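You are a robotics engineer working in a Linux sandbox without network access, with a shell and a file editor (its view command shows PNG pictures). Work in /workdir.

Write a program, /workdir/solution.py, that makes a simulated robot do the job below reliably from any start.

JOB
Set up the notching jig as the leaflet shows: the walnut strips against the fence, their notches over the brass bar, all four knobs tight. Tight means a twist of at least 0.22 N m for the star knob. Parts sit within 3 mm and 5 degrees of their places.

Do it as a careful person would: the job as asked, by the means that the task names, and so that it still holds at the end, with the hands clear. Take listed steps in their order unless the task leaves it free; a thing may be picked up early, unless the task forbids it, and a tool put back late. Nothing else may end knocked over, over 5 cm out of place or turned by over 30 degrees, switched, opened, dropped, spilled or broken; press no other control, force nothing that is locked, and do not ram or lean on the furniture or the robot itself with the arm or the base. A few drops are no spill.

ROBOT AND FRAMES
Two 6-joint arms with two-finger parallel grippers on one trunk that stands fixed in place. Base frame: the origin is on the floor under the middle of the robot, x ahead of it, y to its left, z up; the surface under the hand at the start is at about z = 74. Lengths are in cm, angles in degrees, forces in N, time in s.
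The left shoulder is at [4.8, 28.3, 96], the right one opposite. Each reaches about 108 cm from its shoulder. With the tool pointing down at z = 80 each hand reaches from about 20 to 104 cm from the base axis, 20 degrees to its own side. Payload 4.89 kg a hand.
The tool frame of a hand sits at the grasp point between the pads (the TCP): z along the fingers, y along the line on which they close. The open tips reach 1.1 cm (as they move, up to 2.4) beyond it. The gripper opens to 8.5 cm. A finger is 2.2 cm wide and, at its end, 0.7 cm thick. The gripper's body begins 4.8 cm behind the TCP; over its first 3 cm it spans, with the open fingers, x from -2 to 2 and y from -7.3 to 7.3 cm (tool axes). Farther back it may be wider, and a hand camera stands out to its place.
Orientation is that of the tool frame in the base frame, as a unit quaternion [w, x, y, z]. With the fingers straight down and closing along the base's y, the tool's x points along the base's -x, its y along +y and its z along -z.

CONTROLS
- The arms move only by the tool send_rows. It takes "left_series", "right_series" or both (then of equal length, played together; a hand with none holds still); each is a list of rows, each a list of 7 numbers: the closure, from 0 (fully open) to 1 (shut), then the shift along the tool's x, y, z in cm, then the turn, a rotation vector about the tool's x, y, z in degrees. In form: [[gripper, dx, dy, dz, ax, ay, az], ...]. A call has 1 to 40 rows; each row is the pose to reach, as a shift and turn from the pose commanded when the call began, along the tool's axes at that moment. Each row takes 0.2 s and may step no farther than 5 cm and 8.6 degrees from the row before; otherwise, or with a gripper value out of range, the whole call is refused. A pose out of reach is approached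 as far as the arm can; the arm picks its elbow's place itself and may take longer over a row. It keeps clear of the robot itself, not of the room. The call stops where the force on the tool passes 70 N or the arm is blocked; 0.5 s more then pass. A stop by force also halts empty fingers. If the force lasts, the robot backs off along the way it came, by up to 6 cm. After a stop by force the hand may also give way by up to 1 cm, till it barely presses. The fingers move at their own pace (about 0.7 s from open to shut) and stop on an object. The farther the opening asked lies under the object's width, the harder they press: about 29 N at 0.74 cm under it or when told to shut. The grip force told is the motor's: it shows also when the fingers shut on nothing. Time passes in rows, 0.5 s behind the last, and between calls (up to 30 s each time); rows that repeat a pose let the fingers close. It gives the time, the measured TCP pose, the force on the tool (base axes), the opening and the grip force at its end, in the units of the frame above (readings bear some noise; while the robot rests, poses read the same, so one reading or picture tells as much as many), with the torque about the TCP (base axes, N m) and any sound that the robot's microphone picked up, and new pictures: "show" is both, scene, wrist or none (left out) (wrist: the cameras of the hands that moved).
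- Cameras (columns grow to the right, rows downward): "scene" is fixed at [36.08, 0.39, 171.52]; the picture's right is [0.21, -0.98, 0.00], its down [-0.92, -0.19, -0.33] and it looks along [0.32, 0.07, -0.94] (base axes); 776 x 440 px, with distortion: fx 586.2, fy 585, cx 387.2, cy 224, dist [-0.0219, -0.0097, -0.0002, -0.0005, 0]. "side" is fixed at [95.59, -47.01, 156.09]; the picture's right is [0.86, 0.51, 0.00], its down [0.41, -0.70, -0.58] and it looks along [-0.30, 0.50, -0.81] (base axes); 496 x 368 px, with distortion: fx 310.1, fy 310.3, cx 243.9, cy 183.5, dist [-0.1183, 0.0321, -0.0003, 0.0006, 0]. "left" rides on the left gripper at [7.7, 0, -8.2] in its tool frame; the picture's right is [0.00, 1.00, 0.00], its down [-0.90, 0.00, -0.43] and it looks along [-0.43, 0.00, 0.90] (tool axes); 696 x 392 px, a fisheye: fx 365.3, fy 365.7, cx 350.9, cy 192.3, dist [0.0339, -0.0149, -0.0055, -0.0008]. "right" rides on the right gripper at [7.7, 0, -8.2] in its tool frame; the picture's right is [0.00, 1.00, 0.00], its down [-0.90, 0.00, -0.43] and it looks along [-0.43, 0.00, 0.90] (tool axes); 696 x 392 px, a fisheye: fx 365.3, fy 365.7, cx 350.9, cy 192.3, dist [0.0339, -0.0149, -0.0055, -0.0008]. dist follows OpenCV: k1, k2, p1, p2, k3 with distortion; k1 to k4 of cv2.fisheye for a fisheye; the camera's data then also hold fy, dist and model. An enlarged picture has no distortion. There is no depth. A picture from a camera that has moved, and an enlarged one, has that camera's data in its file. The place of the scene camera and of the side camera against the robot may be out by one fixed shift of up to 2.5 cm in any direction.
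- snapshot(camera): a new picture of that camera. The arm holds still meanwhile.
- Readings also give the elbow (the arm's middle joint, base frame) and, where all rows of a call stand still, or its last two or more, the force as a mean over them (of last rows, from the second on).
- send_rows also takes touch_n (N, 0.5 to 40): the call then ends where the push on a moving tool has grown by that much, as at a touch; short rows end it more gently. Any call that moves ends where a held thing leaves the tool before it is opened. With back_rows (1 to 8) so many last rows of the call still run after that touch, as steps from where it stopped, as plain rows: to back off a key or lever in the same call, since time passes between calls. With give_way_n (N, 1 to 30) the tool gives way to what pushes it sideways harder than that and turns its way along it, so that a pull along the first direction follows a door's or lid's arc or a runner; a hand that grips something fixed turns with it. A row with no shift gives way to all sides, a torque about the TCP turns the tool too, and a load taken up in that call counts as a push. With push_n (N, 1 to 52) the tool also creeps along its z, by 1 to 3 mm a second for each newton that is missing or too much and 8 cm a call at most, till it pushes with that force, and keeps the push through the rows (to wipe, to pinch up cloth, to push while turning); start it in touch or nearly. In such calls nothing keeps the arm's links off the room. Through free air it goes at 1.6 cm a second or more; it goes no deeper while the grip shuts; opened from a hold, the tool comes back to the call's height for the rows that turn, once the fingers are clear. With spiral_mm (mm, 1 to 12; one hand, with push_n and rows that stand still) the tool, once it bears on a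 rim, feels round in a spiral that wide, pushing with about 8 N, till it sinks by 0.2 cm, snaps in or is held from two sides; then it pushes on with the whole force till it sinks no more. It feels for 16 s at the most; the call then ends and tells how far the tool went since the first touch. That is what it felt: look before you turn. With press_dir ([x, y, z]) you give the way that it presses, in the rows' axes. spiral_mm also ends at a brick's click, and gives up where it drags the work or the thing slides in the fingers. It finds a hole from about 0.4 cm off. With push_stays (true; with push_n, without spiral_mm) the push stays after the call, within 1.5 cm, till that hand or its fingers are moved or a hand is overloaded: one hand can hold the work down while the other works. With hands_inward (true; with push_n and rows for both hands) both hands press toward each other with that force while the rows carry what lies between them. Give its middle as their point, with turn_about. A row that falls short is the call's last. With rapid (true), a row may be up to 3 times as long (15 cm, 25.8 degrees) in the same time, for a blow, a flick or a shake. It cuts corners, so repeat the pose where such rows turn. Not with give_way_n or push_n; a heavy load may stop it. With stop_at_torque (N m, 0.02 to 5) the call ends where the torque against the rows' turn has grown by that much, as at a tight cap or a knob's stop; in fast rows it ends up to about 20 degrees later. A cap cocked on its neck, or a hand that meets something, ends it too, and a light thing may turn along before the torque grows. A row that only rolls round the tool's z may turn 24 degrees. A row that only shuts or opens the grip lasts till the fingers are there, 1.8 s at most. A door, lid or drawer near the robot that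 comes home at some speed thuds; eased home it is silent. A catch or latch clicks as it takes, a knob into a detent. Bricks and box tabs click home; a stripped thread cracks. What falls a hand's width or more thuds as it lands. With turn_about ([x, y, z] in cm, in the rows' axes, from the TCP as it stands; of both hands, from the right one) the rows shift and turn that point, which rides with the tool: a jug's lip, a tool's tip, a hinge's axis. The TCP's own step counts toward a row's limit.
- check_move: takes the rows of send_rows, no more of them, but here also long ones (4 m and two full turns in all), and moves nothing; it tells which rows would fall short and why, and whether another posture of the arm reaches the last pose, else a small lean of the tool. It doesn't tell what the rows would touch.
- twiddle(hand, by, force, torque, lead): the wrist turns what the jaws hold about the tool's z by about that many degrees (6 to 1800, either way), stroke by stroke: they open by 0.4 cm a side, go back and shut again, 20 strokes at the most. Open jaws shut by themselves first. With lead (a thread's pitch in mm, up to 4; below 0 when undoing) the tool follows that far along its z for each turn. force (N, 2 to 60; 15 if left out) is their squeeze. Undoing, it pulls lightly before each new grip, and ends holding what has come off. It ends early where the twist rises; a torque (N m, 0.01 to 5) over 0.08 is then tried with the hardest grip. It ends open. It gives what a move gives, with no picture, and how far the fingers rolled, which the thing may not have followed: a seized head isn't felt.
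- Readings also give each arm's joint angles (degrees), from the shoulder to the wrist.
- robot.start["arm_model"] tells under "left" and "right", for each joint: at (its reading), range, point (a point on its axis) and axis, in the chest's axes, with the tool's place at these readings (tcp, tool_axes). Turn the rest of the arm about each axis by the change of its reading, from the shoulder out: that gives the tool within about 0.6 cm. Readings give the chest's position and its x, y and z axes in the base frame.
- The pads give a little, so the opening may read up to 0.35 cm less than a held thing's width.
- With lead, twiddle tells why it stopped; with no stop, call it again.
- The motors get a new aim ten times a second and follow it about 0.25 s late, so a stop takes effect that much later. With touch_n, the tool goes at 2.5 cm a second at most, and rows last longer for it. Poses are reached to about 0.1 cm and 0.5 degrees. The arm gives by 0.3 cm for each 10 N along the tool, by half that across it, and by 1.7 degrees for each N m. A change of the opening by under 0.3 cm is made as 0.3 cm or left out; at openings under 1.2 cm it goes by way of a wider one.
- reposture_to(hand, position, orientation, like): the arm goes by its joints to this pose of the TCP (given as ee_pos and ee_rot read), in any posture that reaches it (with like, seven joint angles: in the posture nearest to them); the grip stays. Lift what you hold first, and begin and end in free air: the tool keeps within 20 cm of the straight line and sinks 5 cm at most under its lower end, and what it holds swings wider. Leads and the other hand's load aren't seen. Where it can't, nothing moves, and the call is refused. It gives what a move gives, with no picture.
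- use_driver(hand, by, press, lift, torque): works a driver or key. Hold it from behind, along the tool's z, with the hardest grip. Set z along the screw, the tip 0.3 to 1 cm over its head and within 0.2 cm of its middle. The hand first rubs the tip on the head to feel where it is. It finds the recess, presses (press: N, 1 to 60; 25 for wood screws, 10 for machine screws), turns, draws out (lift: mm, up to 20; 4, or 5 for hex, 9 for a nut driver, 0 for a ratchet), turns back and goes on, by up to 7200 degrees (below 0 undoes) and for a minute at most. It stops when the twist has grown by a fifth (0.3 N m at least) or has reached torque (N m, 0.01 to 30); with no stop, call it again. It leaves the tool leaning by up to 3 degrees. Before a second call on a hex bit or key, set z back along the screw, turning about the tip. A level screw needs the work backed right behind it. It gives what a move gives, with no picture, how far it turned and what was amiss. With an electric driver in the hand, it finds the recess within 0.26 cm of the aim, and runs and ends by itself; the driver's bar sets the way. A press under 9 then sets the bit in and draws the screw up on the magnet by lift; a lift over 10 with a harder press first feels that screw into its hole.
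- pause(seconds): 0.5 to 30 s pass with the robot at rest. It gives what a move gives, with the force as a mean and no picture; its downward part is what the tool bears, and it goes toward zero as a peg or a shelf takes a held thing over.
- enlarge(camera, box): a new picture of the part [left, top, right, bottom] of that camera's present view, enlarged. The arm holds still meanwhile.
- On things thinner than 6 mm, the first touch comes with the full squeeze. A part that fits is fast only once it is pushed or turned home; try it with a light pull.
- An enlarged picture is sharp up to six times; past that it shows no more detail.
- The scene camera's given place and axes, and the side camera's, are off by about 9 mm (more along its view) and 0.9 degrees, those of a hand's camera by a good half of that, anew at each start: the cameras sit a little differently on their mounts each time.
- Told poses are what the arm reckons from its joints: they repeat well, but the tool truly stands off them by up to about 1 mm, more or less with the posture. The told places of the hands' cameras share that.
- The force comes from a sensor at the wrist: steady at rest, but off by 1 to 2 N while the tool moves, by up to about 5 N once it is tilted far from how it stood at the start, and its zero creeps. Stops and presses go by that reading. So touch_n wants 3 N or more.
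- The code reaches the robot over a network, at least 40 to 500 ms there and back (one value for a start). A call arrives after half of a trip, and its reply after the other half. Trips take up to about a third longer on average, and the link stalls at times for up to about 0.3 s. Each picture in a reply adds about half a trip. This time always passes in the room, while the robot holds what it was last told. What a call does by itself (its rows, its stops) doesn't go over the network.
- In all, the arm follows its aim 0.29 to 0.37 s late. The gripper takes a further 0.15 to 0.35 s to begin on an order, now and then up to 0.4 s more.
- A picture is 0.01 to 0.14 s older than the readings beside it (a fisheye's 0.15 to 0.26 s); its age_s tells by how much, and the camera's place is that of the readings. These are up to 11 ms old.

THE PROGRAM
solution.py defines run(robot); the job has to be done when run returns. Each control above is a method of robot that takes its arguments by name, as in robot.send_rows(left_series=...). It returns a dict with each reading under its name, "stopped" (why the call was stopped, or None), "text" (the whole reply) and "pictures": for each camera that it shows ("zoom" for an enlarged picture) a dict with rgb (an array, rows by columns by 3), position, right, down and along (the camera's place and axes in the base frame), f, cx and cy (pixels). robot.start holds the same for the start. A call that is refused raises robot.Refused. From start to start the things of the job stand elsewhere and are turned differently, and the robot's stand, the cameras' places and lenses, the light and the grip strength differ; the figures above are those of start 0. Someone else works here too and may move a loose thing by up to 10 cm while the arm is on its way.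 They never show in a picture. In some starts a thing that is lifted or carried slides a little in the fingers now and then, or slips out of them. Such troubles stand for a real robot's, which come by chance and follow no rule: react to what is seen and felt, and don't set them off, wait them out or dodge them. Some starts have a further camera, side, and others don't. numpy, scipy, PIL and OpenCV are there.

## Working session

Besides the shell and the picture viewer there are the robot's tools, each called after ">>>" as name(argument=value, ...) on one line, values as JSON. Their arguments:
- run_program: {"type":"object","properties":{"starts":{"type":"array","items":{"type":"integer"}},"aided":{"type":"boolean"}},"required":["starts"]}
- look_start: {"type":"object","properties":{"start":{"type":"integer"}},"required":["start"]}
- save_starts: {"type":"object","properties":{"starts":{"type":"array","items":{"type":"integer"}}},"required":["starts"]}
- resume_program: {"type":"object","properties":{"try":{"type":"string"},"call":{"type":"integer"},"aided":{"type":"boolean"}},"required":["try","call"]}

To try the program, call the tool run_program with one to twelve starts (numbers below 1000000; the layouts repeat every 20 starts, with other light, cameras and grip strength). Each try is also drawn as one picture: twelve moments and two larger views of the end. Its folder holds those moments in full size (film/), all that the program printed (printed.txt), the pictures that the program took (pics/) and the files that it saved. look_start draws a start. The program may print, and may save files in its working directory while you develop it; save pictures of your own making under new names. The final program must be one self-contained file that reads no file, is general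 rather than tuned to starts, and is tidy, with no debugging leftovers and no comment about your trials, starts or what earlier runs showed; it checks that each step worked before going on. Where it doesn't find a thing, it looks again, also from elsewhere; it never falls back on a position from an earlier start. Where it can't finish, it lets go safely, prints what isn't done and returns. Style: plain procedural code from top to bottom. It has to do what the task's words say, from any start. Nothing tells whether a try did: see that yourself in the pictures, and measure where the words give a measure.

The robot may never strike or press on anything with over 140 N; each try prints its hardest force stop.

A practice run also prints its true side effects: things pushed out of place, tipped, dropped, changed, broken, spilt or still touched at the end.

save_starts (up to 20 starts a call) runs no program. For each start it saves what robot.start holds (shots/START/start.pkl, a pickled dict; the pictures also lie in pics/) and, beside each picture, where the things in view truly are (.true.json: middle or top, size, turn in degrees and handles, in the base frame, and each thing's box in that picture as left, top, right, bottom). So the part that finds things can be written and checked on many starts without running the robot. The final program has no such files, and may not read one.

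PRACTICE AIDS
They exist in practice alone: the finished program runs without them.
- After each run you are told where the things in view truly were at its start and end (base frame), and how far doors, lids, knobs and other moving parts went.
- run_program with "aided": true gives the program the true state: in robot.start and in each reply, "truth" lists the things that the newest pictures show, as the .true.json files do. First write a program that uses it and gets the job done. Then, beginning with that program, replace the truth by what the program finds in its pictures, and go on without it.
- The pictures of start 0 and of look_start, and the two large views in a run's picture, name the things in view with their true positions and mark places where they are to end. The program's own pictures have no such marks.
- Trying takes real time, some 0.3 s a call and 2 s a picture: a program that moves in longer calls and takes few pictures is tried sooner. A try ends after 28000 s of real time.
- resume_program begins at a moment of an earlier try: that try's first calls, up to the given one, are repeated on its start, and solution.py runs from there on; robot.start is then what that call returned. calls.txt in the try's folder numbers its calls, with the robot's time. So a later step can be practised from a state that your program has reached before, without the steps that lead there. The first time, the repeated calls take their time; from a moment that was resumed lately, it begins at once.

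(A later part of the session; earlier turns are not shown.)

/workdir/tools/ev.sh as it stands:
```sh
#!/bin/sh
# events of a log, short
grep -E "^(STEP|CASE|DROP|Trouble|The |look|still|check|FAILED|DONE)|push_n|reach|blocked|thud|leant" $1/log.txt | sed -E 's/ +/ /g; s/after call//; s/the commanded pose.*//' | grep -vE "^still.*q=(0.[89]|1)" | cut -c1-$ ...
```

>>> run_program(starts=[17,12,36,39,34,35], aided=true)

```text
start 17: the program ran to its end; ended at 5728 s after 1693 calls; force stops 0; side effects: none; picture: runs/042_start17/film.png
truly, at the start (base frame, cm): notching board middle [69.1, -4.7, 77.3], turned -45.0 degrees; pine fence middle [54.5, -14.1, 75.6], turned -49.0 degrees; brass index bar middle [35.9, -3.7, 74.8], turned 30.0 degrees; walnut strip middle [46.2, 16.8, 75.7], turned 45.0 degrees; walnut strip middle [48.7, 14.2, 75.7], turned 45.0 degrees; walnut strip middle [51.3, 11.7, 75.7], turned 45.0 degrees; walnut strip middle [53.8, 9.1, 75.7], turned 45.0 degrees; hold-down arm middle [72.3, -37.6, 74.8], turned 89.0 degrees; hold-down arm middle [89.2, -33.9, 74.8], turned -166.0 degrees; star knob middle [83.9, -21.0, 75.2], turned -52.0 degrees; star knob middle [96.8, -12.4, 75.2], turned 165.0 degrees; star knob middle [90.7, -16.1, 75.2], turned 42.0 degrees; star knob middle [99.2, -5.3, 75.2], turned 132.0 degrees; leaflet middle [78.7, 17.1, 87.3], turned -48.0 degrees
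truly, at the end (base frame, cm): notching board middle [69.1, -4.7, 77.3], turned -45.0 degrees; pine fence middle [73.1, -0.8, 77.6], turned 135.0 degrees; brass index bar middle [69.4, -4.4, 76.0], turned -45.0 degrees; walnut strip middle [69.8, -3.9, 77.0], turned -45.0 degrees; walnut strip middle [70.3, -3.4, 77.0], turned -45.0 degrees; walnut strip middle [70.8, -2.9, 77.0], turned -45.0 degrees; walnut strip middle [71.3, -2.4, 77.0], turned -45.0 degrees; hold-down arm middle [62.9, -0.7, 77.6], turned -45.0 degrees; hold-down arm middle [73.2, -10.9, 77.6], turned -45.0 degrees; star knob middle [81.0, -8.7, 80.4], turned -23.0 degrees; star knob middle [62.6, -1.1, 80.4], turned 159.0 degrees; star knob middle [65.1, 7.1, 80.4], turned -9.0 degrees; star knob middle [104.4, -10.1, 75.2], turned 132.0 degrees
ABORT at 11
leaflet ([78.7, 17.1], -48.0) ([78.7, 17.1], -48.0)

start 12: the program ran to its end; ended at 1553 s after 556 calls; force stops 0; side effects: none; picture: runs/042_start12/film.png
truly, at the start (base frame, cm): notching board middle [65.5, 2.8, 77.3], turned -90.0 degrees; pine fence middle [51.6, 5.4, 75.6], turned -88.0 degrees; brass index bar middle [42.6, 27.2, 74.8], turned 4.0 degrees; walnut strip middle [64.5, 34.2, 75.7], turned 0.0 degrees; walnut strip middle [64.5, 30.6, 75.7], turned 0.0 degrees; walnut strip middle [64.5, 27.0, 75.7], turned 0.0 degrees; walnut strip middle [64.5, 23.4, 75.7], turned 0.0 degrees; hold-down arm middle [44.6, -3.5, 74.8], turned -177.0 degrees; hold-down arm middle [78.0, -33.0, 74.8], turned -71.0 degrees; star knob middle [66.8, -23.4, 75.2], turned -81.0 degrees; star knob middle [63.7, -33.2, 75.2], turned -6.0 degrees; star knob middle [75.8, -21.1, 75.2], turned -97.0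 degrees; star knob middle [89.9, -22.0, 75.2], turned -131.0 degrees
truly, at the end (base frame, cm): notching board middle [65.2, 2.6, 77.3], turned -90.0 degrees; pine fence middle [70.9, 2.6, 77.6], turned -90.0 degrees; brass index bar middle [65.6, 2.6, 76.0], turned 90.0 degrees; walnut strip middle [66.3, 2.6, 77.0], turned -90.0 degrees; walnut strip middle [67.0, 2.6, 77.0], turned -90.0 degrees; walnut strip middle [67.7, 2.6, 77.0], turned -90.0 degrees; walnut strip middle [68.4, 2.6, 77.0], turned -90.0 degrees; hold-down arm middle [63.7, -4.6, 77.6], turned -90.0 degrees; hold-down arm middle [63.8, 9.8, 77.6], turned -90.0 degrees; star knob middle [63.3, 9.8, 80.4], turned -79.0 degrees; star knob middle [63.2, -4.6, 80.4], turned -28.0 degrees; star knob middle [70.9, 13.8, 80.4], turned -124.0 degrees; star knob middle [70.8, -8.6, 80.4], turned 160.0 degrees; corner peg middle [56.7, -53.0, 76.2], turned -90.0 degrees; corner peg middle [61.2, -53.0, 76.2], turned -90.0 degrees; corner peg middle [65.7, -53.0, 76.2], turned -90.0 degrees
DONE troubles 0
leaflet ([90.1, 6.5], -92.0) ([90.1, 6.5], -92.0)

start 36: the program ran to its end; ended at 1484 s after 543 calls; force stops 0; side effects: none; picture: runs/042_start36/film.png
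truly, at the start (base frame, cm): notching board middle [65.8, -10.3, 77.3], turned -102.0 degrees; pine fence middle [46.6, -14.3, 75.6], turned -80.0 degrees; brass index bar middle [46.6, 5.2, 74.8], turned 28.0 degrees; walnut strip middle [64.5, 19.2, 75.7], turned 0.0 degrees; walnut strip middle [64.5, 15.6, 75.7], turned 0.0 degrees; walnut strip middle [64.5, 12.0, 75.7], turned 0.0 degrees; walnut strip middle [64.5, 8.4, 75.7], turned 0.0 degrees; hold-down arm middle [55.5, -35.2, 75.6], turned -90.0 degrees; hold-down arm middle [55.5, -47.5, 74.8], turned 54.0 degrees; star knob middle [65.4, -32.6, 75.2], turned -144.0 degrees; star knob middle [71.3, -41.8, 75.2], turned 105.0 degrees; star knob middle [74.3, -31.5, 75.2], turned 98.0 degrees; star knob middle [81.8, -42.8, 75.2], turned 139.0 degrees; corner peg middle [56.7, -68.0, 76.2], turned -90.0 degrees; corner peg middle [61.2, -68.0, 76.2], turned -90.0 degrees; corner peg middle [65.7, -68.0, 76.2], turned -90.0 degrees
truly, at the end (base frame, cm): notching board middle [65.8, -10.4, 77.3], turned -102.0 degrees; pine fence middle [71.3, -11.7, 77.6], turned -102.0 degrees; brass index bar middle [66.2, -10.5, 76.0], turned 77.0 degrees; walnut strip middle [66.8, -10.6, 77.0], turned -102.0 degrees; walnut strip middle [67.5, -10.8, 77.0], turned -102.0 degrees; walnut strip middle [68.2, -11.0, 77.0], turned -102.0 degrees; walnut strip middle [68.9, -11.1, 77.0], turned -102.0 degrees; hold-down arm middle [65.9, -3.1, 77.6], turned -103.0 degrees; hold-down arm middle [62.8, -17.2, 77.6], turned -103.0 degrees; star knob middle [73.7, -0.7, 80.4], turned -136.0 degrees; star knob middle [65.4, -3.0, 80.4], turned 92.0 degrees; star knob middle [68.9, -22.6, 80.4], turned 87.0 degrees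; star knob middle [62.3, -17.0, 80.4], turned 84.0 degrees; corner peg middle [56.7, -68.0, 76.2], turned -90.0 degrees; corner peg middle [61.2, -68.0, 76.2], turned -90.0 degrees; corner peg middle [65.7, -68.0, 76.2], turned -90.0 degrees
DONE troubles 0
leaflet ([91.5, -14.9], -89.0) ([91.5, -14.9], -89.0)

start 39: the program ran to its end; ended at 1474 s after 545 calls; force stops 0; side effects: none; picture: runs/042_start39/film.png
truly, at the start (base frame, cm): notching board middle [70.5, -2.2, 77.3], turned -90.0 degrees; pine fence middle [55.9, -2.4, 75.6], turned 88.0 degrees; brass index bar middle [48.0, 21.0, 74.8], turned -92.0 degrees; walnut strip middle [69.5, 29.2, 75.7], turned 0.0 degrees; walnut strip middle [69.5, 25.6, 75.7], turned 0.0 degrees; walnut strip middle [69.5, 22.0, 75.7], turned 0.0 degrees; walnut strip middle [69.5, 18.4, 75.7], turned 0.0 degrees; hold-down arm middle [50.4, -30.3, 74.8], turned -25.0 degrees; hold-down arm middle [62.8, -33.3, 75.6], turned 71.0 degrees; star knob middle [72.3, -23.0, 75.2], turned 167.0 degrees; star knob middle [76.9, -31.1, 75.2], turned 176.0 degrees; star knob middle [82.3, -17.4, 75.2], turned -178.0 degrees; star knob middle [88.1, -31.2, 75.2], turned -25.0 degrees; corner peg middle [70.7, -58.0, 76.2], turned -90.0 degrees; corner peg middle [66.2, -58.0, 76.2], turned -90.0 degrees; corner peg middle [75.2, -58.0, 76.2], turned -90.0 degrees
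truly, at the end (base frame, cm): notching board middle [70.3, -2.5, 77.3], turned -90.0 degrees; pine fence middle [75.9, -2.4, 77.6], turned 90.0 degrees; brass index bar middle [70.7, -2.5, 76.0], turned -90.0 degrees; walnut strip middle [71.3, -2.5, 77.0], turned -90.0 degrees; walnut strip middle [72.0, -2.4, 77.0], turned -90.0 degrees; walnut strip middle [72.7, -2.5, 77.0], turned -90.0 degrees; walnut strip middle [73.4, -2.5, 77.0], turned -90.0 degrees; hold-down arm middle [68.8, -9.7, 77.6], turned -89.0 degrees; hold-down arm middle [68.7, 4.8, 77.6], turned -90.0 degrees; star knob middle [75.8, 8.8, 80.4], turned 173.0 degrees; star knob middle [68.2, 4.7, 80.4], turned 160.0 degrees; star knob middle [75.9, -13.6, 80.4], turned 155.0 degrees; star knob middle [68.3, -9.7, 80.4], turned -94.0 degrees; corner peg middle [61.7, -58.0, 76.2], turned -90.0 degrees; corner peg middle [66.2, -58.0, 76.2], turned -90.0 degrees; corner peg middle [70.7, -58.0, 76.2], turned -90.0 degrees
DONE troubles 0
leaflet ([95.9, -2.9], -89.0) ([95.9, -2.9], -89.0)

start 34: the program ran to its end; ended at 1507 s after 564 calls; force stops 0; side effects: none; picture: runs/042_start34/film.png
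truly, at the start (base frame, cm): notching board middle [67.1, -0.2, 77.3], turned -95.0 degrees; pine fence middle [50.7, -1.1, 75.6], turned -81.0 degrees; brass index bar middle [43.8, 29.8, 74.8], turned 106.0 degrees; walnut strip middle [64.5, 29.2, 75.7], turned 0.0 degrees; walnut strip middle [64.5, 25.6, 75.7], turned 0.0 degrees; walnut strip middle [64.5, 22.0, 75.7], turned 0.0 degrees; walnut strip middle [64.5, 18.4, 75.7], turned 0.0 degrees; hold-down arm middle [51.5, -23.2, 74.8], turned -174.0 degrees; hold-down arm middle [48.7, -37.8, 74.8], turned 139.0 degrees; star knob middle [65.4, -23.5, 75.2], turned 157.0 degrees; star knob middle [64.6, -36.6, 75.2], turned -140.0 degrees; star knob middle [72.4, -23.0, 75.2], turned -80.0 degrees; star knob middle [89.7, -23.9, 75.2], turned -25.0 degrees; leaflet middle [89.1, 4.0, 87.3], turned -92.0 degrees
truly, at the end (base frame, cm): notching board middle [66.8, -0.4, 77.3], turned -95.0 degrees; pine fence middle [72.4, -0.8, 77.6], turned -95.0 degrees; brass index bar middle [67.2, -0.4, 76.0], turned 85.0 degrees; walnut strip middle [67.9, -0.4, 77.0], turned -95.0 degrees; walnut strip middle [68.6, -0.5, 77.0], turned -95.0 degrees; walnut strip middle [69.3, -0.5, 77.0], turned -95.0 degrees; walnut strip middle [70.0, -0.6, 77.0], turned -95.0 degrees; hold-down arm middle [65.9, 6.9, 77.6], turned -95.0 degrees; hold-down arm middle [64.8, -7.4, 77.6], turned -95.0 degrees; star knob middle [71.5, -12.0, 80.4], turned 153.0 degrees; star knob middle [64.2, -7.4, 80.4], turned 149.0 degrees; star knob middle [73.3, 10.3, 80.4], turned -68.0 degrees; star knob middle [65.4, 7.0, 80.4], turned -76.0 degrees; corner peg middle [56.7, -58.0, 76.2], turned -90.0 degrees; corner peg middle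 [61.2, -58.0, 76.2], turned -90.0 degrees; corner peg middle [65.7, -58.0, 76.2], turned -90.0 degrees
DONE troubles 1
leaflet ([89.1, 4.0], -92.0) ([89.1, 4.0], -92.0)

start 35: the program ran to its end; ended at 1445 s after 552 calls; force stops 0; side effects: none; picture: runs/042_start35/film.png
truly, at the start (base frame, cm): notching board middle [75.5, -7.2, 77.3], turned -90.0 degrees; pine fence middle [59.0, -11.7, 75.6], turned 106.0 degrees; brass index bar middle [53.0, 13.2, 74.8], turned 12.0 degrees; walnut strip middle [74.5, 24.2, 75.7], turned 0.0 degrees; walnut strip middle [74.5, 20.6, 75.7], turned 0.0 degrees; walnut strip middle [74.5, 17.0, 75.7], turned 0.0 degrees; walnut strip middle [74.5, 13.4, 75.7], turned 0.0 degrees; hold-down arm middle [69.9, -38.1, 75.6], turned 13.0 degrees; hold-down arm middle [56.9, -35.7, 74.8], turned -37.0 degrees; star knob middle [78.9, -29.9, 75.2], turned 18.0 degrees; star knob middle [78.5, -39.2, 75.2], turned -94.0 degrees; star knob middle [86.5, -28.9, 75.2], turned -7.0 degrees; star knob middle [96.7, -34.6, 75.2], turned -39.0 degrees; corner peg middle [66.7, -63.0, 76.2], turned -90.0 degrees; corner peg middle [71.2, -63.0, 76.2], turned -90.0 degrees; corner peg middle [75.7, -63.0, 76.2], turned -90.0 degrees
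truly, at the end (base frame, cm): notching board middle [75.4, -7.4, 77.3], turned -90.0 degrees; pine fence middle [81.0, -7.5, 77.6], turned 90.0 degrees; brass index bar middle [75.8, -7.4, 76.0], turned 90.0 degrees; walnut strip middle [77.2, -7.4, 77.0], turned -90.0 degrees; walnut strip middle [76.4, -7.5, 77.0], turned -90.0 degrees; walnut strip middle [77.9, -7.5, 77.0], turned -90.0 degrees; walnut strip middle [78.6, -7.4, 77.0], turned -90.0 degrees; hold-down arm middle [74.0, -0.2, 77.6], turned -90.0 degrees; hold-down arm middle [73.9, -14.6, 77.6], turned -89.0 degrees; star knob middle [81.0, 3.8, 80.4], turned 46.0 degrees; star knob middle [73.4, -14.6, 80.4], turned -163.0 degrees; star knob middle [81.0, -18.6, 80.4], turned -31.0 degrees; star knob middle [73.4, -0.2, 80.4], turned 93.0 degrees; corner peg middle [66.7, -63.0, 76.2], turned -90.0 degrees; corner peg middle [71.2, -63.0, 76.2], turned -90.0 degrees; corner peg middle [75.7, -63.0, 76.2], turned -90.0 degrees
DONE troubles 0
leaflet ([99.9, -6.8], -90.0) ([99.9, -6.8], -90.0)
```

```bash
cd /workdir; ls; sh tools/ev.sh runs/042_start17 | sed -n '/STEP 10/,$p' | head -120
```

```text
__pycache__
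final.sh
final_v38.py
lib0.py
log.txt
mk.sh
pics
runs
shots
solution.py
src
src_v17
src_v27
src_v33
src_v36
src_v38
start0
tools
vis.py
STEP 10 a knob on a hold-down arm  419 clock 996.2
look #425 knob [ 96.76 -12.38 76.44] y134.56 t[1.57 0.12] q=0.78 [0.91 1.57] ERR[-0.04 0.02 0.04] -0
still #427 knob [ 96.76 -12.38 76.44] y134.56 t[1.57 0.12] q=0.69 ERR[-0.04 0.02 0.04] -0
look #441 knob [65.21 -8.71 78.41] y15.08 t[-0.38 0.59] q=0.93 [ 1. -0.38] ERR[ 0.01 -0.01 0.01] 0
check #491 knob [62.6 -1.07 81.61] y8.91 t[0.22 0.22] q=0.97 d=[0.03 0.03 0.01] y-0.34 t[0.22 0.23] 1.0 ERR[-0. 0.03 0.01] -0
STEP 11 a knob on a hold-down arm  491 clock 1212.2
look #498 knob [32.27 -8.74 77.53] y15.51 t[-0.26 3.41] q=0.18 [ 0.85 -0.26] ERR[-30.33 -7.64 -4.07] 7
look #504 knob [26.89 -3.84 78.11] y21.69 t[ 8.43 -26.54] q=0.19 [0.77 9.58] ERR[-35.71 -2.74 -3.49] 13
look #510 knob [25.23 0.61 78.77] y152.23 t[ 73.82 -13.89] q=0.28 [ 0.79 74.94] ERR[-37.37 1.71 -2.83] 23
look #516 knob [35.58 16.91 78.17] y13.81 t[-5.89 8.75] q=0.18 [ 0.87 -5.97] ERR[-29.52 9.81 -3.43] -7
look #522 knob [43.84 24.67 76.55] y45.86 t[8.93 3.01] q=0.14 [0.81 8.94] ERR[-21.26 17.57 -5.05] 25
look #528 knob [30.64 16.89 78.95] y-112.29 t[ 43.41 -100.71] q=0.22 [ 0.77 92.93] ERR[-34.46 9.79 -2.65] -13
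 #534 1394.6 send r {'touch_n': 8} p[97.26 -6.66 84.57] y36.6 l15.1 F[ 0.6 -0.3 -0.1] T[0.05, 0.07, 0.0] g4.67/0.2 right hand out of reach, approached
look #535 knob [99.19 -5.36 76.5 ] y-18.74 t[-0.88 0.27] q=0.64 [ 0.76 -0.88] ERR[-0.01 -0.06 0.1 ] -1
still #537 knob [99.19 -5.36 76.5 ] y-18.74 t[-0.88 0.27] q=0.00 ERR[-5.21 4.74 0.1 ] -1
Trouble: the knob is no longer where it was seen.
look #549 knob [ 72.1 -10.75 80.29] y46.76 t[ 4.4 -22.77] q=0.06 [0.21 4.83] ERR[-8.9 -2.05 -1.31] -20
look #572 knob [32.09 -8.57 77.54] y76.44 t[-1.35 0.58] q=0.18 [ 0.83 -1.35] ERR[-30.51 -7.47 -4.06] 7
look #578 knob [27.73 -3.44 76.37] y43.03 t[-6.4 -1.74] q=0.16 [ 0.73 -6.4 ] ERR[-34.87 -2.34 -5.23] -26
look #584 knob [29.81 -6.5 76.33] y45.54 t[ 0.13 -0.96] q=0.18 [0.87 0.13] ERR[-32.79 -5.4 -5.27] -23
look #590 knob [31.67 13.9 78.68] y16.31 t[ 0.08 -2.47] q=0.14 [0.73 0.08] ERR[-33.43 6.8 -2.92] -5
look #596 knob [42.77 26.39 76.94] y-179.58 t[ 39.98 104.36] q=0.23 [ 0.79 93.8 ] ERR[-22.33 19.29 -4.66] -21
look #602 knob [37.9 32.9 79.66] y150.46 t[ 60.04 -13.59] q=0.28 [ 0.92 61.24] ERR[-27.2 25.8 -1.94] 9
look #608 knob [38.02 21.93 77.83] y63.49 t[ 9.79 146.32] q=0.29 [ 0.94 120.54] ERR[-27.08 14.83 -3.77] -18
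look #634 knob [32.64 15.94 79.62] y11.05 t[ -6.5 -33.17] q=0.18 [ 0.81 -7.98] ERR[-32.46 8.84 -1.98] -10
look #640 knob [43.62 27.19 78.37] y14.26 t[7.75 4.48] q=0.17 [0.83 7.77] ERR[-21.48 20.09 -3.23] -7
look #646 knob [39.02 34.39 78.86] y164.18 t[ 60.16 -24.27] q=0.29 [ 0.89 64.02] ERR[-26.08 27.29 -2.74] 23
look #652 knob [19.3 5.27 77.98] y6.29 t[ 2.84 -7.21] q=0.17 [1. 2.87] ERR[-43.3 6.37 -3.62] -3
look #658 knob [35.92 25.89 76.67] y-12.93 t[7.48 7.54] q=0.19 [0.92 7.55] ERR[-29.18 18.79 -4.93] 26
look #666 knob [37.03 19.92 78.6 ] y-0.40 t[ 2.03 36.86] q=0.23 [0.94 2.63] ERR[-28.07 12.82 -3. ] -21
look #672 knob [35.4 14.9 77.09] y52.74 t[59.43 7.53] q=0.26 [ 0.96 59.8 ] ERR[-29.7 7.8 -4.51] -28
look #678 knob [48.83 31.68 78.51] y14.15 t[-1.63 1.72] q=0.16 [ 0.68 -1.63] ERR[-16.27 24.58 -3.09] -7
look #685 knob [ 70.59 -50.38 78.98] y40.01 t[-0.01 0.18] q=0.08 [ 0.45 -0.01] ERR[-10.41 -41.68 -2.62] -27
look #691 knob [ 62.34 -57.5 77.16] y49.12 t[ -6.92 -19.92] q=0.23 [ 0.98 -7.43] ERR[-18.66 -48.8 -4.44] -18
look #699 knob [ 72.93 -48.61 76.28] y24.64 t[-0.71 40.28] q=0.14 [ 0.55 -0.97] ERR[ -8.07 -39.91 -5.32] 18
look #705 knob [ 66.07 -54.62 77.5 ] y45.80 t[4.35 0.45] q=0.24 [0.87 4.35] ERR[-14.93 -45.92 -4.1 ] -21
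Trouble: no loose knob is to be seen.
look #718 knob [ 73.87 -11.84 80.08] y25.59 t[ 3.3 -14.26] q=0.06 [0.26 3.42] ERR[-7.13 -3.14 -1.52] 19
look #741 knob [32.02 -8.1 77.8 ] y-129.65 t[64.25 69.48] q=0.20 [ 0.65 89.13] ERR[-30.58 -7. -3.8 ] -19
look #747 knob [27.92 -4.22 77.71] y12.67 t[ 6.37 21.3 ] q=0.18 [0.73 6.91] ERR[-34.68 -3.12 -3.89] 4
look #753 knob [30.59 -6.6 76.39] y-0.99 t[ 0.15 -0.23] q=0.16 [0.77 0.15] ERR[-32.01 -5.5 -5.21] -10
look #759 knob [31.27 15.73 79.69] y22.87 t[ 9.29 -16.5 ] q=0.16 [0.85 9.75] ERR[-33.83 8.63 -1.91] 2
look #765 knob [42.89 26.73 77.51] y-2.14 t[-0.35 0.54] q=0.14 [ 0.81 -0.35] ERR[-22.21 19.63 -4.09] -23
look #771 knob [36.37 31.62 80.49] y156.22 t[ 19.25 124.37] q=0.31 [ 0.94 98.74] ERR[-28.73 24.52 -1.11] 15
look #777 knob [37.18 22.77 80.51] y43.64 t[-4.02 34.56] q=0.24 [ 0.98 -5.03] ERR[-27.92 15.67 -1.09] 23
look #803 knob [20.05 5.81 76.54] y-63.98 t[ 16.14 -129.25] q=0.23 [ 1. 102.26] ERR[-42.55 6.91 -5.06] -13
look #809 knob [35.29 25.36 78.19] y-12.82 t[8.49 5.93] q=0.19 [0.91 8.54] ERR[-29.81 18.26 -3.41] 26
look #817 knob [33.72 16.31 75.45] y-92.05 t[ 38.66 -106.17] q=0.27 [ 0.98 95.12] ERR[-31.38 9.21 -6.15] 7
look #823 knob [39.16 33.99 78.46] y19.16 t[-5.2 4.21] q=0.17 [ 0.9 -5.22] ERR[-25.94 26.89 -3.14] -2
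look #829 knob [43.62 27.93 78.02] y84.54 t[ 25.3 124.96] q=0.27 [ 0.85 110.33] ERR[-21.48 20.83 -3.58] 4
look #835 knob [36.47 21.03 78.6 ] y-132.03 t[81.4 14.71] q=0.28 [ 0.95 82.5 ] ERR[-28.63 13.93 -3. ] 27
look #841 knob [34.97 13.45 76.24] y39.54 t[55.43 -0.16] q=0.23 [ 0.78 55.43] ERR[-30.13 6.35 -5.36] 19
look #847 knob [48.12 33.41 75.74] y-108.17 t[ 85.79 -29.09] q=0.23 [ 0.8 89.33] ERR[-16.98 26.31 -5.86] -9
look #854 knob [ 71.02 -50.27 80.16] y42.76 t[-8.51 7.07] q=0.10 [ 0.42 -8.58] ERR[ -9.98 -41.57 -1.44] -24
look #860 knob [ 63.31 -56.46 80.3 ] y15.50 t[3.21 4.56] q=0.21 [0.9 3.22] ERR[-17.69 -47.76 -1.3 ] 9
look #870 knob [ 71.33 -48.65 78.36] y45.73 t[ -1.75 -20.02] q=0.12 [ 0.49 -1.89] ERR[ -9.67 -39.95 -3.24] -21
look #876 knob [ 66.09 -54.48 77.2 ] y43.72 t[-6.26 8.44] q=0.22 [ 0.83 -6.34] ERR[-14.91 -45.78 -4.4 ] -23
Trouble: no loose knob is to be seen.
look #887 knob [ 71.13 -10.43 82.12] y14.78 t[ 0.03 -0.07] q=0.05 [0.27 0.03] ERR[-9.87 -1.73 0.52] 8
look #910 knob [32.27 -8.75 77.61] y16.58 t[5.01 6.69] q=0.17 [0.8 5.05] ERR[-30.33 -7.65 -3.99] 8
look #916 knob [27.53 -3.97 77.68] y75.38 t[-1.52 0.03] q=0.20 [ 0.75 -1.52] ERR[-35.07 -2.87 -3.92] 6
look #922 knob [29.6 -6.33 76.02] y1.87 t[ 64.78 -69.81] q=0.22 [ 0.84 89.4 ] ERR[-33. -5.23 -5.58] -7
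look #928 knob [31.04 14.53 77.83] y14.14 t[ 0.6 -0.25] q=0.15 [0.76 0.6 ] ERR[-34.06 7.43 -3.77] -7
look #934 knob [43.57 26.98 76.69] y47.20 t[4.95 6.46] q=0.16 [0.77 4.99] ERR[-21.53 19.88 -4.91] 26
look #940 knob [37.48 33.1 79.88] y134.33 t[60.53 -1.97] q=0.28 [ 0.95 60.55] ERR[-27.62 26. -1.72] -7
look #946 knob [38.41 21.86 79.01] y-1.70 t[-0. 0.51] q=0.19 [ 0.92 -0. ] ERR[-26.69 14.76 -2.59] -23
look #952 knob [50.36 34.62 77.13] y43.28 t[-3.86 53.69] q=0.23 [ 0.68 -7.02] ERR[-14.74 27.52 -4.47] 22
look #978 knob [32.74 15.54 78.8 ] y25.35 t[-9.43 -7.23] q=0.16 [ 0.76 -9.52] ERR[-32.36 8.44 -2.8 ] 4
look #984 knob [40.22 35.42 77.6 ] y103.61 t[62.96 25.8 ] q=0.28 [ 0.87 67.24] ERR[-24.88 28.32 -4. ] 23
look #990 knob [43.54 27.27 78.37] y15.18 t[ 1.47 -0.28] q=0.17 [0.89 1.47] ERR[-21.56 20.17 -3.23] -6
look #996 knob [17.98 5.41 77.59] y-0.58 t[-7.61 14.8 ] q=0.16 [ 1. -7.91] ERR[-44.62 6.51 -4.01] -10
look #1002 knob [35.21 25.4 78.17] y46.15 t[ 1.6 -0.22] q=0.19 [0.91 1.6 ] ERR[-29.89 18.3 -3.43] 25
look #1011 knob [ 39.41 -16.94 75.92] y95.74 t[ 33.98 -111.37] q=0.34 [ 0.97 96.97] ERR[-23.19 -15.84 -5.68] 27
look #1017 knob [ 58.67 -37.49 76.97] y45.19 t[ 3.52 -6.59] q=0.17 [0.74 3.55] ERR[-22.33 -28.79 -4.63] -22
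look #1023 knob [ 62.35 -39.85 75.88] y125.65 t[ 10.01 -127.47] q=0.24 [ 0.6 95.26] ERR[-18.65 -31.15 -5.72] -1
look #1030 knob [37.15 19.85 78.64] y-3.02 t[-4.4 36.22] q=0.22 [ 0.94 -5.64] ERR[-27.95 12.75 -2.96] -24
look #1036 knob [34.98 13.53 76.84] y98.61 t[ 43.36 -34.9 ] q=0.25 [ 0.77 51.28] ERR[-30.12 6.43 -4.76] 18
look #1042 knob [47.84 31.85 78.06] y139.24 t[ 30.94 115.44] q=0.26 [ 0.78 99.68] ERR[-17.26 24.75 -3.54] -2
look #1049 knob [ 70.58 -50.46 78.92] y35.63 t[-0.24 0.12] q=0.09 [ 0.48 -0.24] ERR[-10.42 -41.76 -2.68] 29
look #1055 knob [ 63.22 -58.02 77.34] y31.41 t[ 3.47 -10.88] q=0.18 [0.81 3.54] ERR[-17.78 -49.32 -4.26] 24
look #1063 knob [ 71.45 -48.61 78.25] y42.28 t[0.35 0.68] q=0.12 [0.48 0.35] ERR[ -9.55 -39.91 -3.35] -25
look #1069 knob [ 66.02 -56.07 77.13] y23.50 t[ 7.42 -32.94] q=0.20 [0.65 9.08] ERR[-14.98 -47.37 -4.47] 17
Trouble: no loose knob is to be seen.
look #1080 knob [ 71.56 -10.42 81.98] y3.98 t[6.75 1.76] q=0.04 [0.17 6.75] ERR[-9.44 -1.72 0.38] -3
look #1103 knob [32.18 -8.71 77.44] y18.25 t[ 1.12 -2.49] q=0.17 [0.81 1.12] ERR[-30.42 -7.61 -4.16] 9
look #1109 knob [27.92 -3.54 76.2 ] y45.43 t[ 5.2 -1.06] q=0.15 [0.7 5.2] ERR[-34.68 -2.44 -5.4 ] -24
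look #1115 knob [28.81 -6.38 76.11] y-13.36 t[-6.14 2.65] q=0.20 [ 0.85 -6.15] ERR[-33.79 -5.28 -5.49] -22
look #1121 knob [31.36 11.98 77.51] y-8.89 t[ 1.82 -26.49] q=0.17 [0.65 2.07] ERR[-31.24 13.08 -4.09] -18
look #1127 knob [37.76 33.17 79.57] y176.62 t[ 69.11 -34.09] q=0.29 [ 0.94 76.05] ERR[-27.34 26.07 -2.03] -24
look #1133 knob [42.25 26.82 75.76] y147.25 t[ 9.62 140.64] q=0.27 [ 0.87 110.98] ERR[-22.85 19.72 -5.84] 6
look #1139 knob [37.36 22.57 80.34] y43.23 t[ 0.83 33.86] q=0.23 [0.97 1.02] ERR[-27.74 15.47 -1.26] 22
look #1145 knob [50.34 34.15 76.34] y44.07 t[-3.73 71.84] q=0.24 [ 0.71 -13.62] ERR[-14.76 27.05 -5.26] 23
look #1153 knob [36.23 15.82 76.13] y-161.71 t[ 27.38 -117.58] q=0.25 [ 0.92 97.93] ERR[-28.87 8.72 -5.47] -3
look #1159 knob [30.19 15.83 77.93] y9.92 t[ -7.81 -19.32] q=0.15 [ 0.73 -8.35] ERR[-34.91 8.73 -3.67] -11
look #1165 knob [40.3 21. 76.29] y35.71 t[-0.24 0.14] q=0.15 [ 0.82 -0.24] ERR[-24.8 13.9 -5.31] 15
look #1189 knob [32.56 14.44 76.87] y18.72 t[ 0.95 -15.13] q=0.16 [0.76 0.99] ERR[-32.54 7.34 -4.73] -2
look #1195 knob [39.08 33.95 78.42] y15.46 t[ 0.23 -0.86] q=0.19 [0.9 0.23] ERR[-26.02 26.85 -3.18] -6
look #1201 knob [44.23 27.85 76.96] y19.77 t[-0.37 0.12] q=0.16 [ 0.87 -0.37] ERR[-20.87 20.75 -4.64] -1
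look #1207 knob [20.4 7.34 75.66] y-154.77 t[ 46.01 -82.55] q=0.20 [ 1. 91.02] ERR[-42.2 8.44 -5.94] 16
look #1213 knob [35.28 25.33 78.14] y47.92 t[ 9.45 -5.36] q=0.20 [0.91 9.49] ERR[-29.82 18.23 -3.46] 27
look #1222 knob [ 65.72 -45.25 78.59] y-16.89 t[-1.87 -2.96] q=0.13 [ 0.81 -1.87] ERR[-15.28 -36.55 -3.01] -24
look #1228 knob [ 71.55 -49.07 78.11] y12.72 t[-7.87 18.06] q=0.09 [ 0.41 -8.34] ERR[ -9.45 -40.37 -3.49] 6
look #1234 knob [ 63.41 -58.47 76.21] y16.82 t[-3.16 8.65] q=0.21 [ 0.79 -3.21] ERR[-17.59 -49.77 -5.39] 10
look #1240 knob [ 62.52 -61.7 80.76] y6.75 t[7.67 0.65] q=0.19 [0.82 7.67] ERR[-18.48 -53. -0.84] -0
look #1249 knob [36.43 20.04 76.46] y153.98 t[52.67 90.3 ] q=0.28 [ 0.94 92.19] ERR[-28.67 12.94 -5.14] 13
look #1255 knob [34.72 13.13 76.03] y88.31 t[ 44.28 -32.68] q=0.24 [ 0.76 51.22] ERR[-30.38 6.03 -5.57] 7
look #1261 knob [47.83 31.72 78.3 ] y168.75 t[ 24.98 121.62] q=0.27 [ 0.79 101.37] ERR[-17.27 24.62 -3.3 ] 28
look #1268 knob [ 72. -48.18 78.1 ] y40.23 t[-5.69 42.77] q=0.13 [ 0.46 -8.12] ERR[ -9. -39.48 -3.5 ] -27
look #1274 knob [ 64.98 -54.75 78.55] y26.62 t[ 3.94 -22.19] q=0.20 [0.94 4.31] ERR[-16.02 -46.05 -3.05] 20
Trouble: no loose knob is to be seen.
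look #1285 knob [ 73.57 -11.53 80.95] y87.75 t[-9.11 -2.68] q=0.05 [ 0.23 -9.12] ERR[-7.43 -2.83 -0.65] 21
look #1308 knob [31.64 -8.4 78.02] y21.79 t[ -8.26 -28.96] q=0.19 [ 0.81 -9.64] ERR[-30.96 -7.3 -3.58] 13
look #1314 knob [27.05 -3.8 77.81] y20.58 t[ 7. -12.46] q=0.21 [0.78 7.2 ] ERR[-35.55 -2.7 -3.79] 12
look #1320 knob [29.33 -5.91 77.89] y12.34 t[ 6.94 -8.09] q=0.18 [0.76 7.02] ERR[-33.27 -4.81 -3.71] 3
look #1326 knob [31.32 12.01 78.07] y30.73 t[-6.94 -5.54] q=0.16 [ 0.66 -6.98] ERR[-31.28 13.11 -3.53] 22
look #1332 knob [43.38 26.77 78.9 ] y-0.86 t[ 3.54 26.42] q=0.15 [0.77 4.02] ERR[-21.72 19.67 -2.7 ] -22
look #1338 knob [38.12 32.69 79.52] y-151.67 t[ 44.66 -62.86] q=0.31 [ 0.94 72.73] ERR[-26.98 25.59 -2.08] 7
look #1344 knob [37.46 20.84 77.13] y30.47 t[ 11.74 -135.84] q=0.27 [ 0.96 106.68] ERR[-27.64 13.74 -4.47] 9
look #1350 knob [50.44 34.07 77.46] y25.60 t[-5.48 8.45] q=0.14 [ 0.57 -5.55] ERR[-14.66 26.97 -4.14] 5
look #1358 knob [36.44 15.92 76.04] y-165.83 t[ 30.33 -114.84] q=0.27 [ 0.93 97.45] ERR[-28.66 8.82 -5.56] -7
```

```bash
cd /workdir; wc -l src/*.py; cat src/a_base.py
```

```text
  275 src/a_base.py
  361 src/b_see.py
  476 src/c_find.py
  285 src/d_pick.py
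   80 src/dev.py
  299 src/e_place.py
   20 src/exp.py
   31 src/z_run.py
 1827 total
"""Sets up the notching jig: fence, two knobs, brass bar, four strips, two hold-down arms, two knobs.

Lengths are in cm, angles in degrees. A pose is a pair (position, rotation matrix) in the base frame.
"""
import cv2
import numpy as np
from scipy.spatial.transform import Rotation

HANDS = ("left", "right")
OTHER = {"left": "right", "right": "left"}
SIDE = {"left": 1, "right": -1}
UP = np.array([0.0, 0.0, 1.0])
FINGERS_DOWN = np.diag([-1.0, 1.0, -1.0])
FULL_GAP = 8.5
SHOULDER = (4.8, 28.3)
ARM_BASE = np.array([6.0, 42.0, 96.0])

# What the program has learnt so far: readings, camera corrections, where the board and the placed parts are.
S = {}


class Failed(Exception):
    """A step did not work."""


# ---------------------------------------------------------------- geometry

def turn(*vector):
    return cv2.Rodrigues(np.radians(np.array(vector, float).ravel()))[0]


def turn_z(angle):
    return turn(0, 0, angle)


def turn_vector(rotation):
    return Rotation.from_matrix(rotation).as_rotvec(degrees=True)


def wrap(angle, period=360.0):
    return (angle + period / 2) % period - period / 2


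def unit(vector):
    return vector / (np.linalg.norm(vector, axis=-1, keepdims=True) + 1e-12)


def chain(a, b):
    return a[0] + a[1] @ b[0], a[1] @ b[1]


def inverse(a):
    return -a[1].T @ a[0], a[1].T


def place_points(pose, points):
    return np.asarray(points, float) @ pose[1].T + pose[0]


def level(position, yaw=0.0):
    return np.array(position, float), turn_z(yaw)


def raised(pose, height):
    return pose[0] + height * UP, pose[1]


def heading(rotation):
    """The turn about the vertical, told by the y axis, which stays level in tools and parts."""
    return np.degrees(np.arctan2(-rotation[0, 1], rotation[1, 1]))


def lean(rotation):
    return np.degrees(np.arccos(np.clip(abs(rotation[2, 2]), 0, 1)))


def roll_of(pose):
    """How far a part is turned about its length."""
    return np.degrees(np.arctan2(pose[1][2, 1], pose[1][2, 2]))


def pointing_down(yaw, pitch=0.0):
    return turn_z(yaw) @ FINGERS_DOWN @ turn(0, pitch, 0)


def on_board(x, y, z, yaw=0.0):
    return chain(S["board"], level((x, y, z), yaw))


def from_board(point):
    return place_points(inverse(S["board"]), point)


def over_board(points, margin=1.0):
    return np.all(np.abs(from_board(points)[..., :2]) < np.add((8, 15.5), margin), axis=-1)


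# ---------------------------------------------------------------- moving

def call(name, **arguments):
    try:
        reply = getattr(S["robot"], name)(**arguments)
    except S["robot"].Refused as refusal:
        raise Failed("the robot refused a call: %s" % refusal)
    S["now"].update({key: value for key, value in reply.items() if key.startswith(HANDS)})
    return reply


def tool(hand):
    w, x, y, z = S["now"][hand + "_ee_rot"]
    return np.array(S["now"][hand + "_ee_pos"]) + S["shift"][hand], Rotation.from_quat([x, y, z, w]).as_matrix()


def gap(hand):
    return S["now"][hand + "_finger_gap"]


def twist(hand):
    """The torque (N m) against a clockwise turn of the tool, as seen from above."""
    return S["now"][hand + "_torque"][2]


def tip_depth(opening):
    """How far the finger tips reach beyond the TCP; they swing on an arc."""
    return np.sqrt(5.7 ** 2 - (opening / 2 - 0.55) ** 2) - 3.25


def wrist_middle(hand, position):
    """The tool's heading at which the wrist is in the middle of its range: straight away from the shoulder."""
    return np.degrees(np.arctan2(position[1] - SHOULDER[1] * SIDE[hand], position[0] - SHOULDER[0]))


def wrist_yaw(hand, pose):
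    """The heading, counted so that it lies within the range that the wrist can turn through."""
    middle = wrist_middle(hand, pose[0])
    return middle + wrap(heading(pose[1]) - middle)


def outward(hand, position):
    return unit((position - ARM_BASE * (1, SIDE[hand], 1)) * (1, 1, 0))


def overreach(hand, pose):
    """How far the pose lies beyond what the arm reaches with its elbow still a little bent."""
    wrist = pose[0] - 24.2 * pose[1][:, 2] - 10 * outward(hand, pose[0])
    return np.linalg.norm(wrist - ARM_BASE * (1, SIDE[hand], 1)) - 81.8


def within_reach(hand, pose):
    return pose[0] - 1.1 * max(0, overreach(hand, pose)) * outward(hand, pose[0]), pose[1]


def rows_to(hand, start, goals, step):
    """Poses from start through the goals, in steps that one row may take."""
    poses = []
    for goal in goals:
        yaw0, yaw1 = wrist_yaw(hand, start), wrist_yaw(hand, goal)
        rest = turn_z(-yaw0) @ start[1]
        tilt = turn_vector(rest.T @ turn_z(-yaw1) @ goal[1])
        count = int(max(np.linalg.norm(goal[0] - start[0]) / step, (abs(yaw1 - yaw0) + np.linalg.norm(tilt)) / 8)) + 1
        for share in np.arange(1, count + 1) / count:
            poses.append((start[0] + share * (goal[0] - start[0]),
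                          turn_z(yaw0 + share * (yaw1 - yaw0)) @ rest @ turn(share * tilt)))
        start = goal
    return poses


def closure(hand, opening=None):
    if opening is not None:
        S["closure"][hand] = float(np.clip(1 - opening / FULL_GAP, 0, 1))
    return S["closure"][hand]


def send(hand, rows, **options):
    """Runs the rows; tells whether they ended at the touch or the twist that the options ask for."""
    why = call("send_rows", **{hand + "_series": rows}, **options)["stopped"]
    if why and ("left the tool" in why or not ("asked" in why or "spiral_mm" in options)):
        raise Failed("the %s hand was stopped: %s" % (hand, why))
    return bool(why)


def move(hand, *goals, opening=None, step=4.0, rest=0, **options):
    """Takes the tool through the goals in straight lines; tells whether a touch ended that."""
    poses = rows_to(hand, tool(hand), [within_reach(hand, goal) for goal in goals] or [tool(hand)], step)
    poses += [poses[-1]] * rest
    while poses:
        start, rows = inverse(tool(hand)), []
        while poses and len(rows) < 40:
            shift, rotation = chain(start, poses[0])
            if rows and np.linalg.norm(turn_vector(rotation)) > 168:
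                break
            rows.append([closure(hand, opening), *map(float, shift), *map(float, turn_vector(rotation))])
            poses.pop(0)
        if send(hand, rows, **options):
            return True
        if poses:
            poses = rows_to(hand, tool(hand), poses[:1], step) + poses[1:]
    return False


def nudge(hand, shift, **options):
    position, rotation = tool(hand)
    return move(hand, (position + np.array(shift, float), rotation), **options)


def set_fingers(hand, opening):
    move(hand, opening=opening, rest=1)


def press(hand, newtons, **options):
    send(hand, [[closure(hand), 0, 0, 0, 0, 0, 0]] * 3, push_n=newtons, **options)


def rolling(hand, angle, step=22, sink=0.0):
    """Rows that turn the tool about its own axis, clockwise as seen from above."""
    count = int(np.ceil(abs(angle) / step))
    return [[closure(hand), 0, 0, sink * k / count, 0, 0, angle * k / count] for k in range(1, count + 1)]


def in_front(position, limit):
    """The position, drawn forward if need be, so that it lies no farther behind the board's middle than the limit."""
    return position - max(0, from_board(position)[0] - limit) * S["board"][1][:, 0] if S["board"] else position


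def travel(hand, goal, height, **options):
    """Rises to the height, crosses over in front of the leaflet, which stands behind the board, and comes down."""
    way = [raised(pose, max(0, height - pose[0][2])) for pose in (tool(hand), goal)]
    if np.linalg.norm(way[1][0] - way[0][0]) > 15:
        way[1:1] = [(in_front(position, 8), rotation) for position, rotation in way]
    way = [tool(hand), *way, goal]
    steps = [pose for before, pose in zip(way, way[1:]) if np.linalg.norm(pose[0] - before[0]) > 0.5]
    move(hand, *steps[:-1], goal, **options)


def feel_way(hand, goal, near, **options):
    """Goes on after a touch on the way, unless that proves firm; tells whether the tool came near the goal."""
    left = np.inf
    while move(hand, goal, **options):
        before, left = left, np.linalg.norm(goal[0] - tool(hand)[0])
        if left < near or left > before - 0.25:
            return left < near
    return True


def venture(hand, *goals, **options):
    """Moves slowly among things that may be in the way, and rises again at a touch; tells whether it got there."""
    if move(hand, *goals, step=1.5, rest=2, touch_n=8, **options):
        nudge(hand, 5 * UP, rest=2)
        return False
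    return True


def away_from_leaflet(point):
    """The heading at which a hand over this point has its camera clear of the leaflet."""
    x, y, _ = place_points(inverse(S["leaflet"]), point)
    return -np.sign(y) * np.clip(6 * (x + 10), 0, 60)


def by_leaflet(points):
    """Which points lie within 1 cm of the leaflet, which leans back, or in the wall behind it."""
    x, y, z = np.moveaxis(place_points(inverse(S["leaflet"]), points), -1, 0)
    return ((np.abs(y) < 22) & (z < 27.5) & (x > z / 2 - 1)) | (x > 21.5)


def park(hand):
    spot = in_front(np.array([50.0, 46.0 * SIDE[hand], S["table"] + 30]), 12)
    if np.linalg.norm(tool(hand)[0] - spot) > 2:
        travel(hand, (spot, pointing_down(0)), S["table"] + 16)


def hand_for(point, wanted=None):
    """The hand on the point's side of the board, or, far out, of the robot; the other one gets out of its way."""
    hand = wanted or ("left" if point[1] > (S["board"][0][1] + 5 if point[0] < 85 else 0) else "right")
    park(OTHER[hand])
    return hand
```

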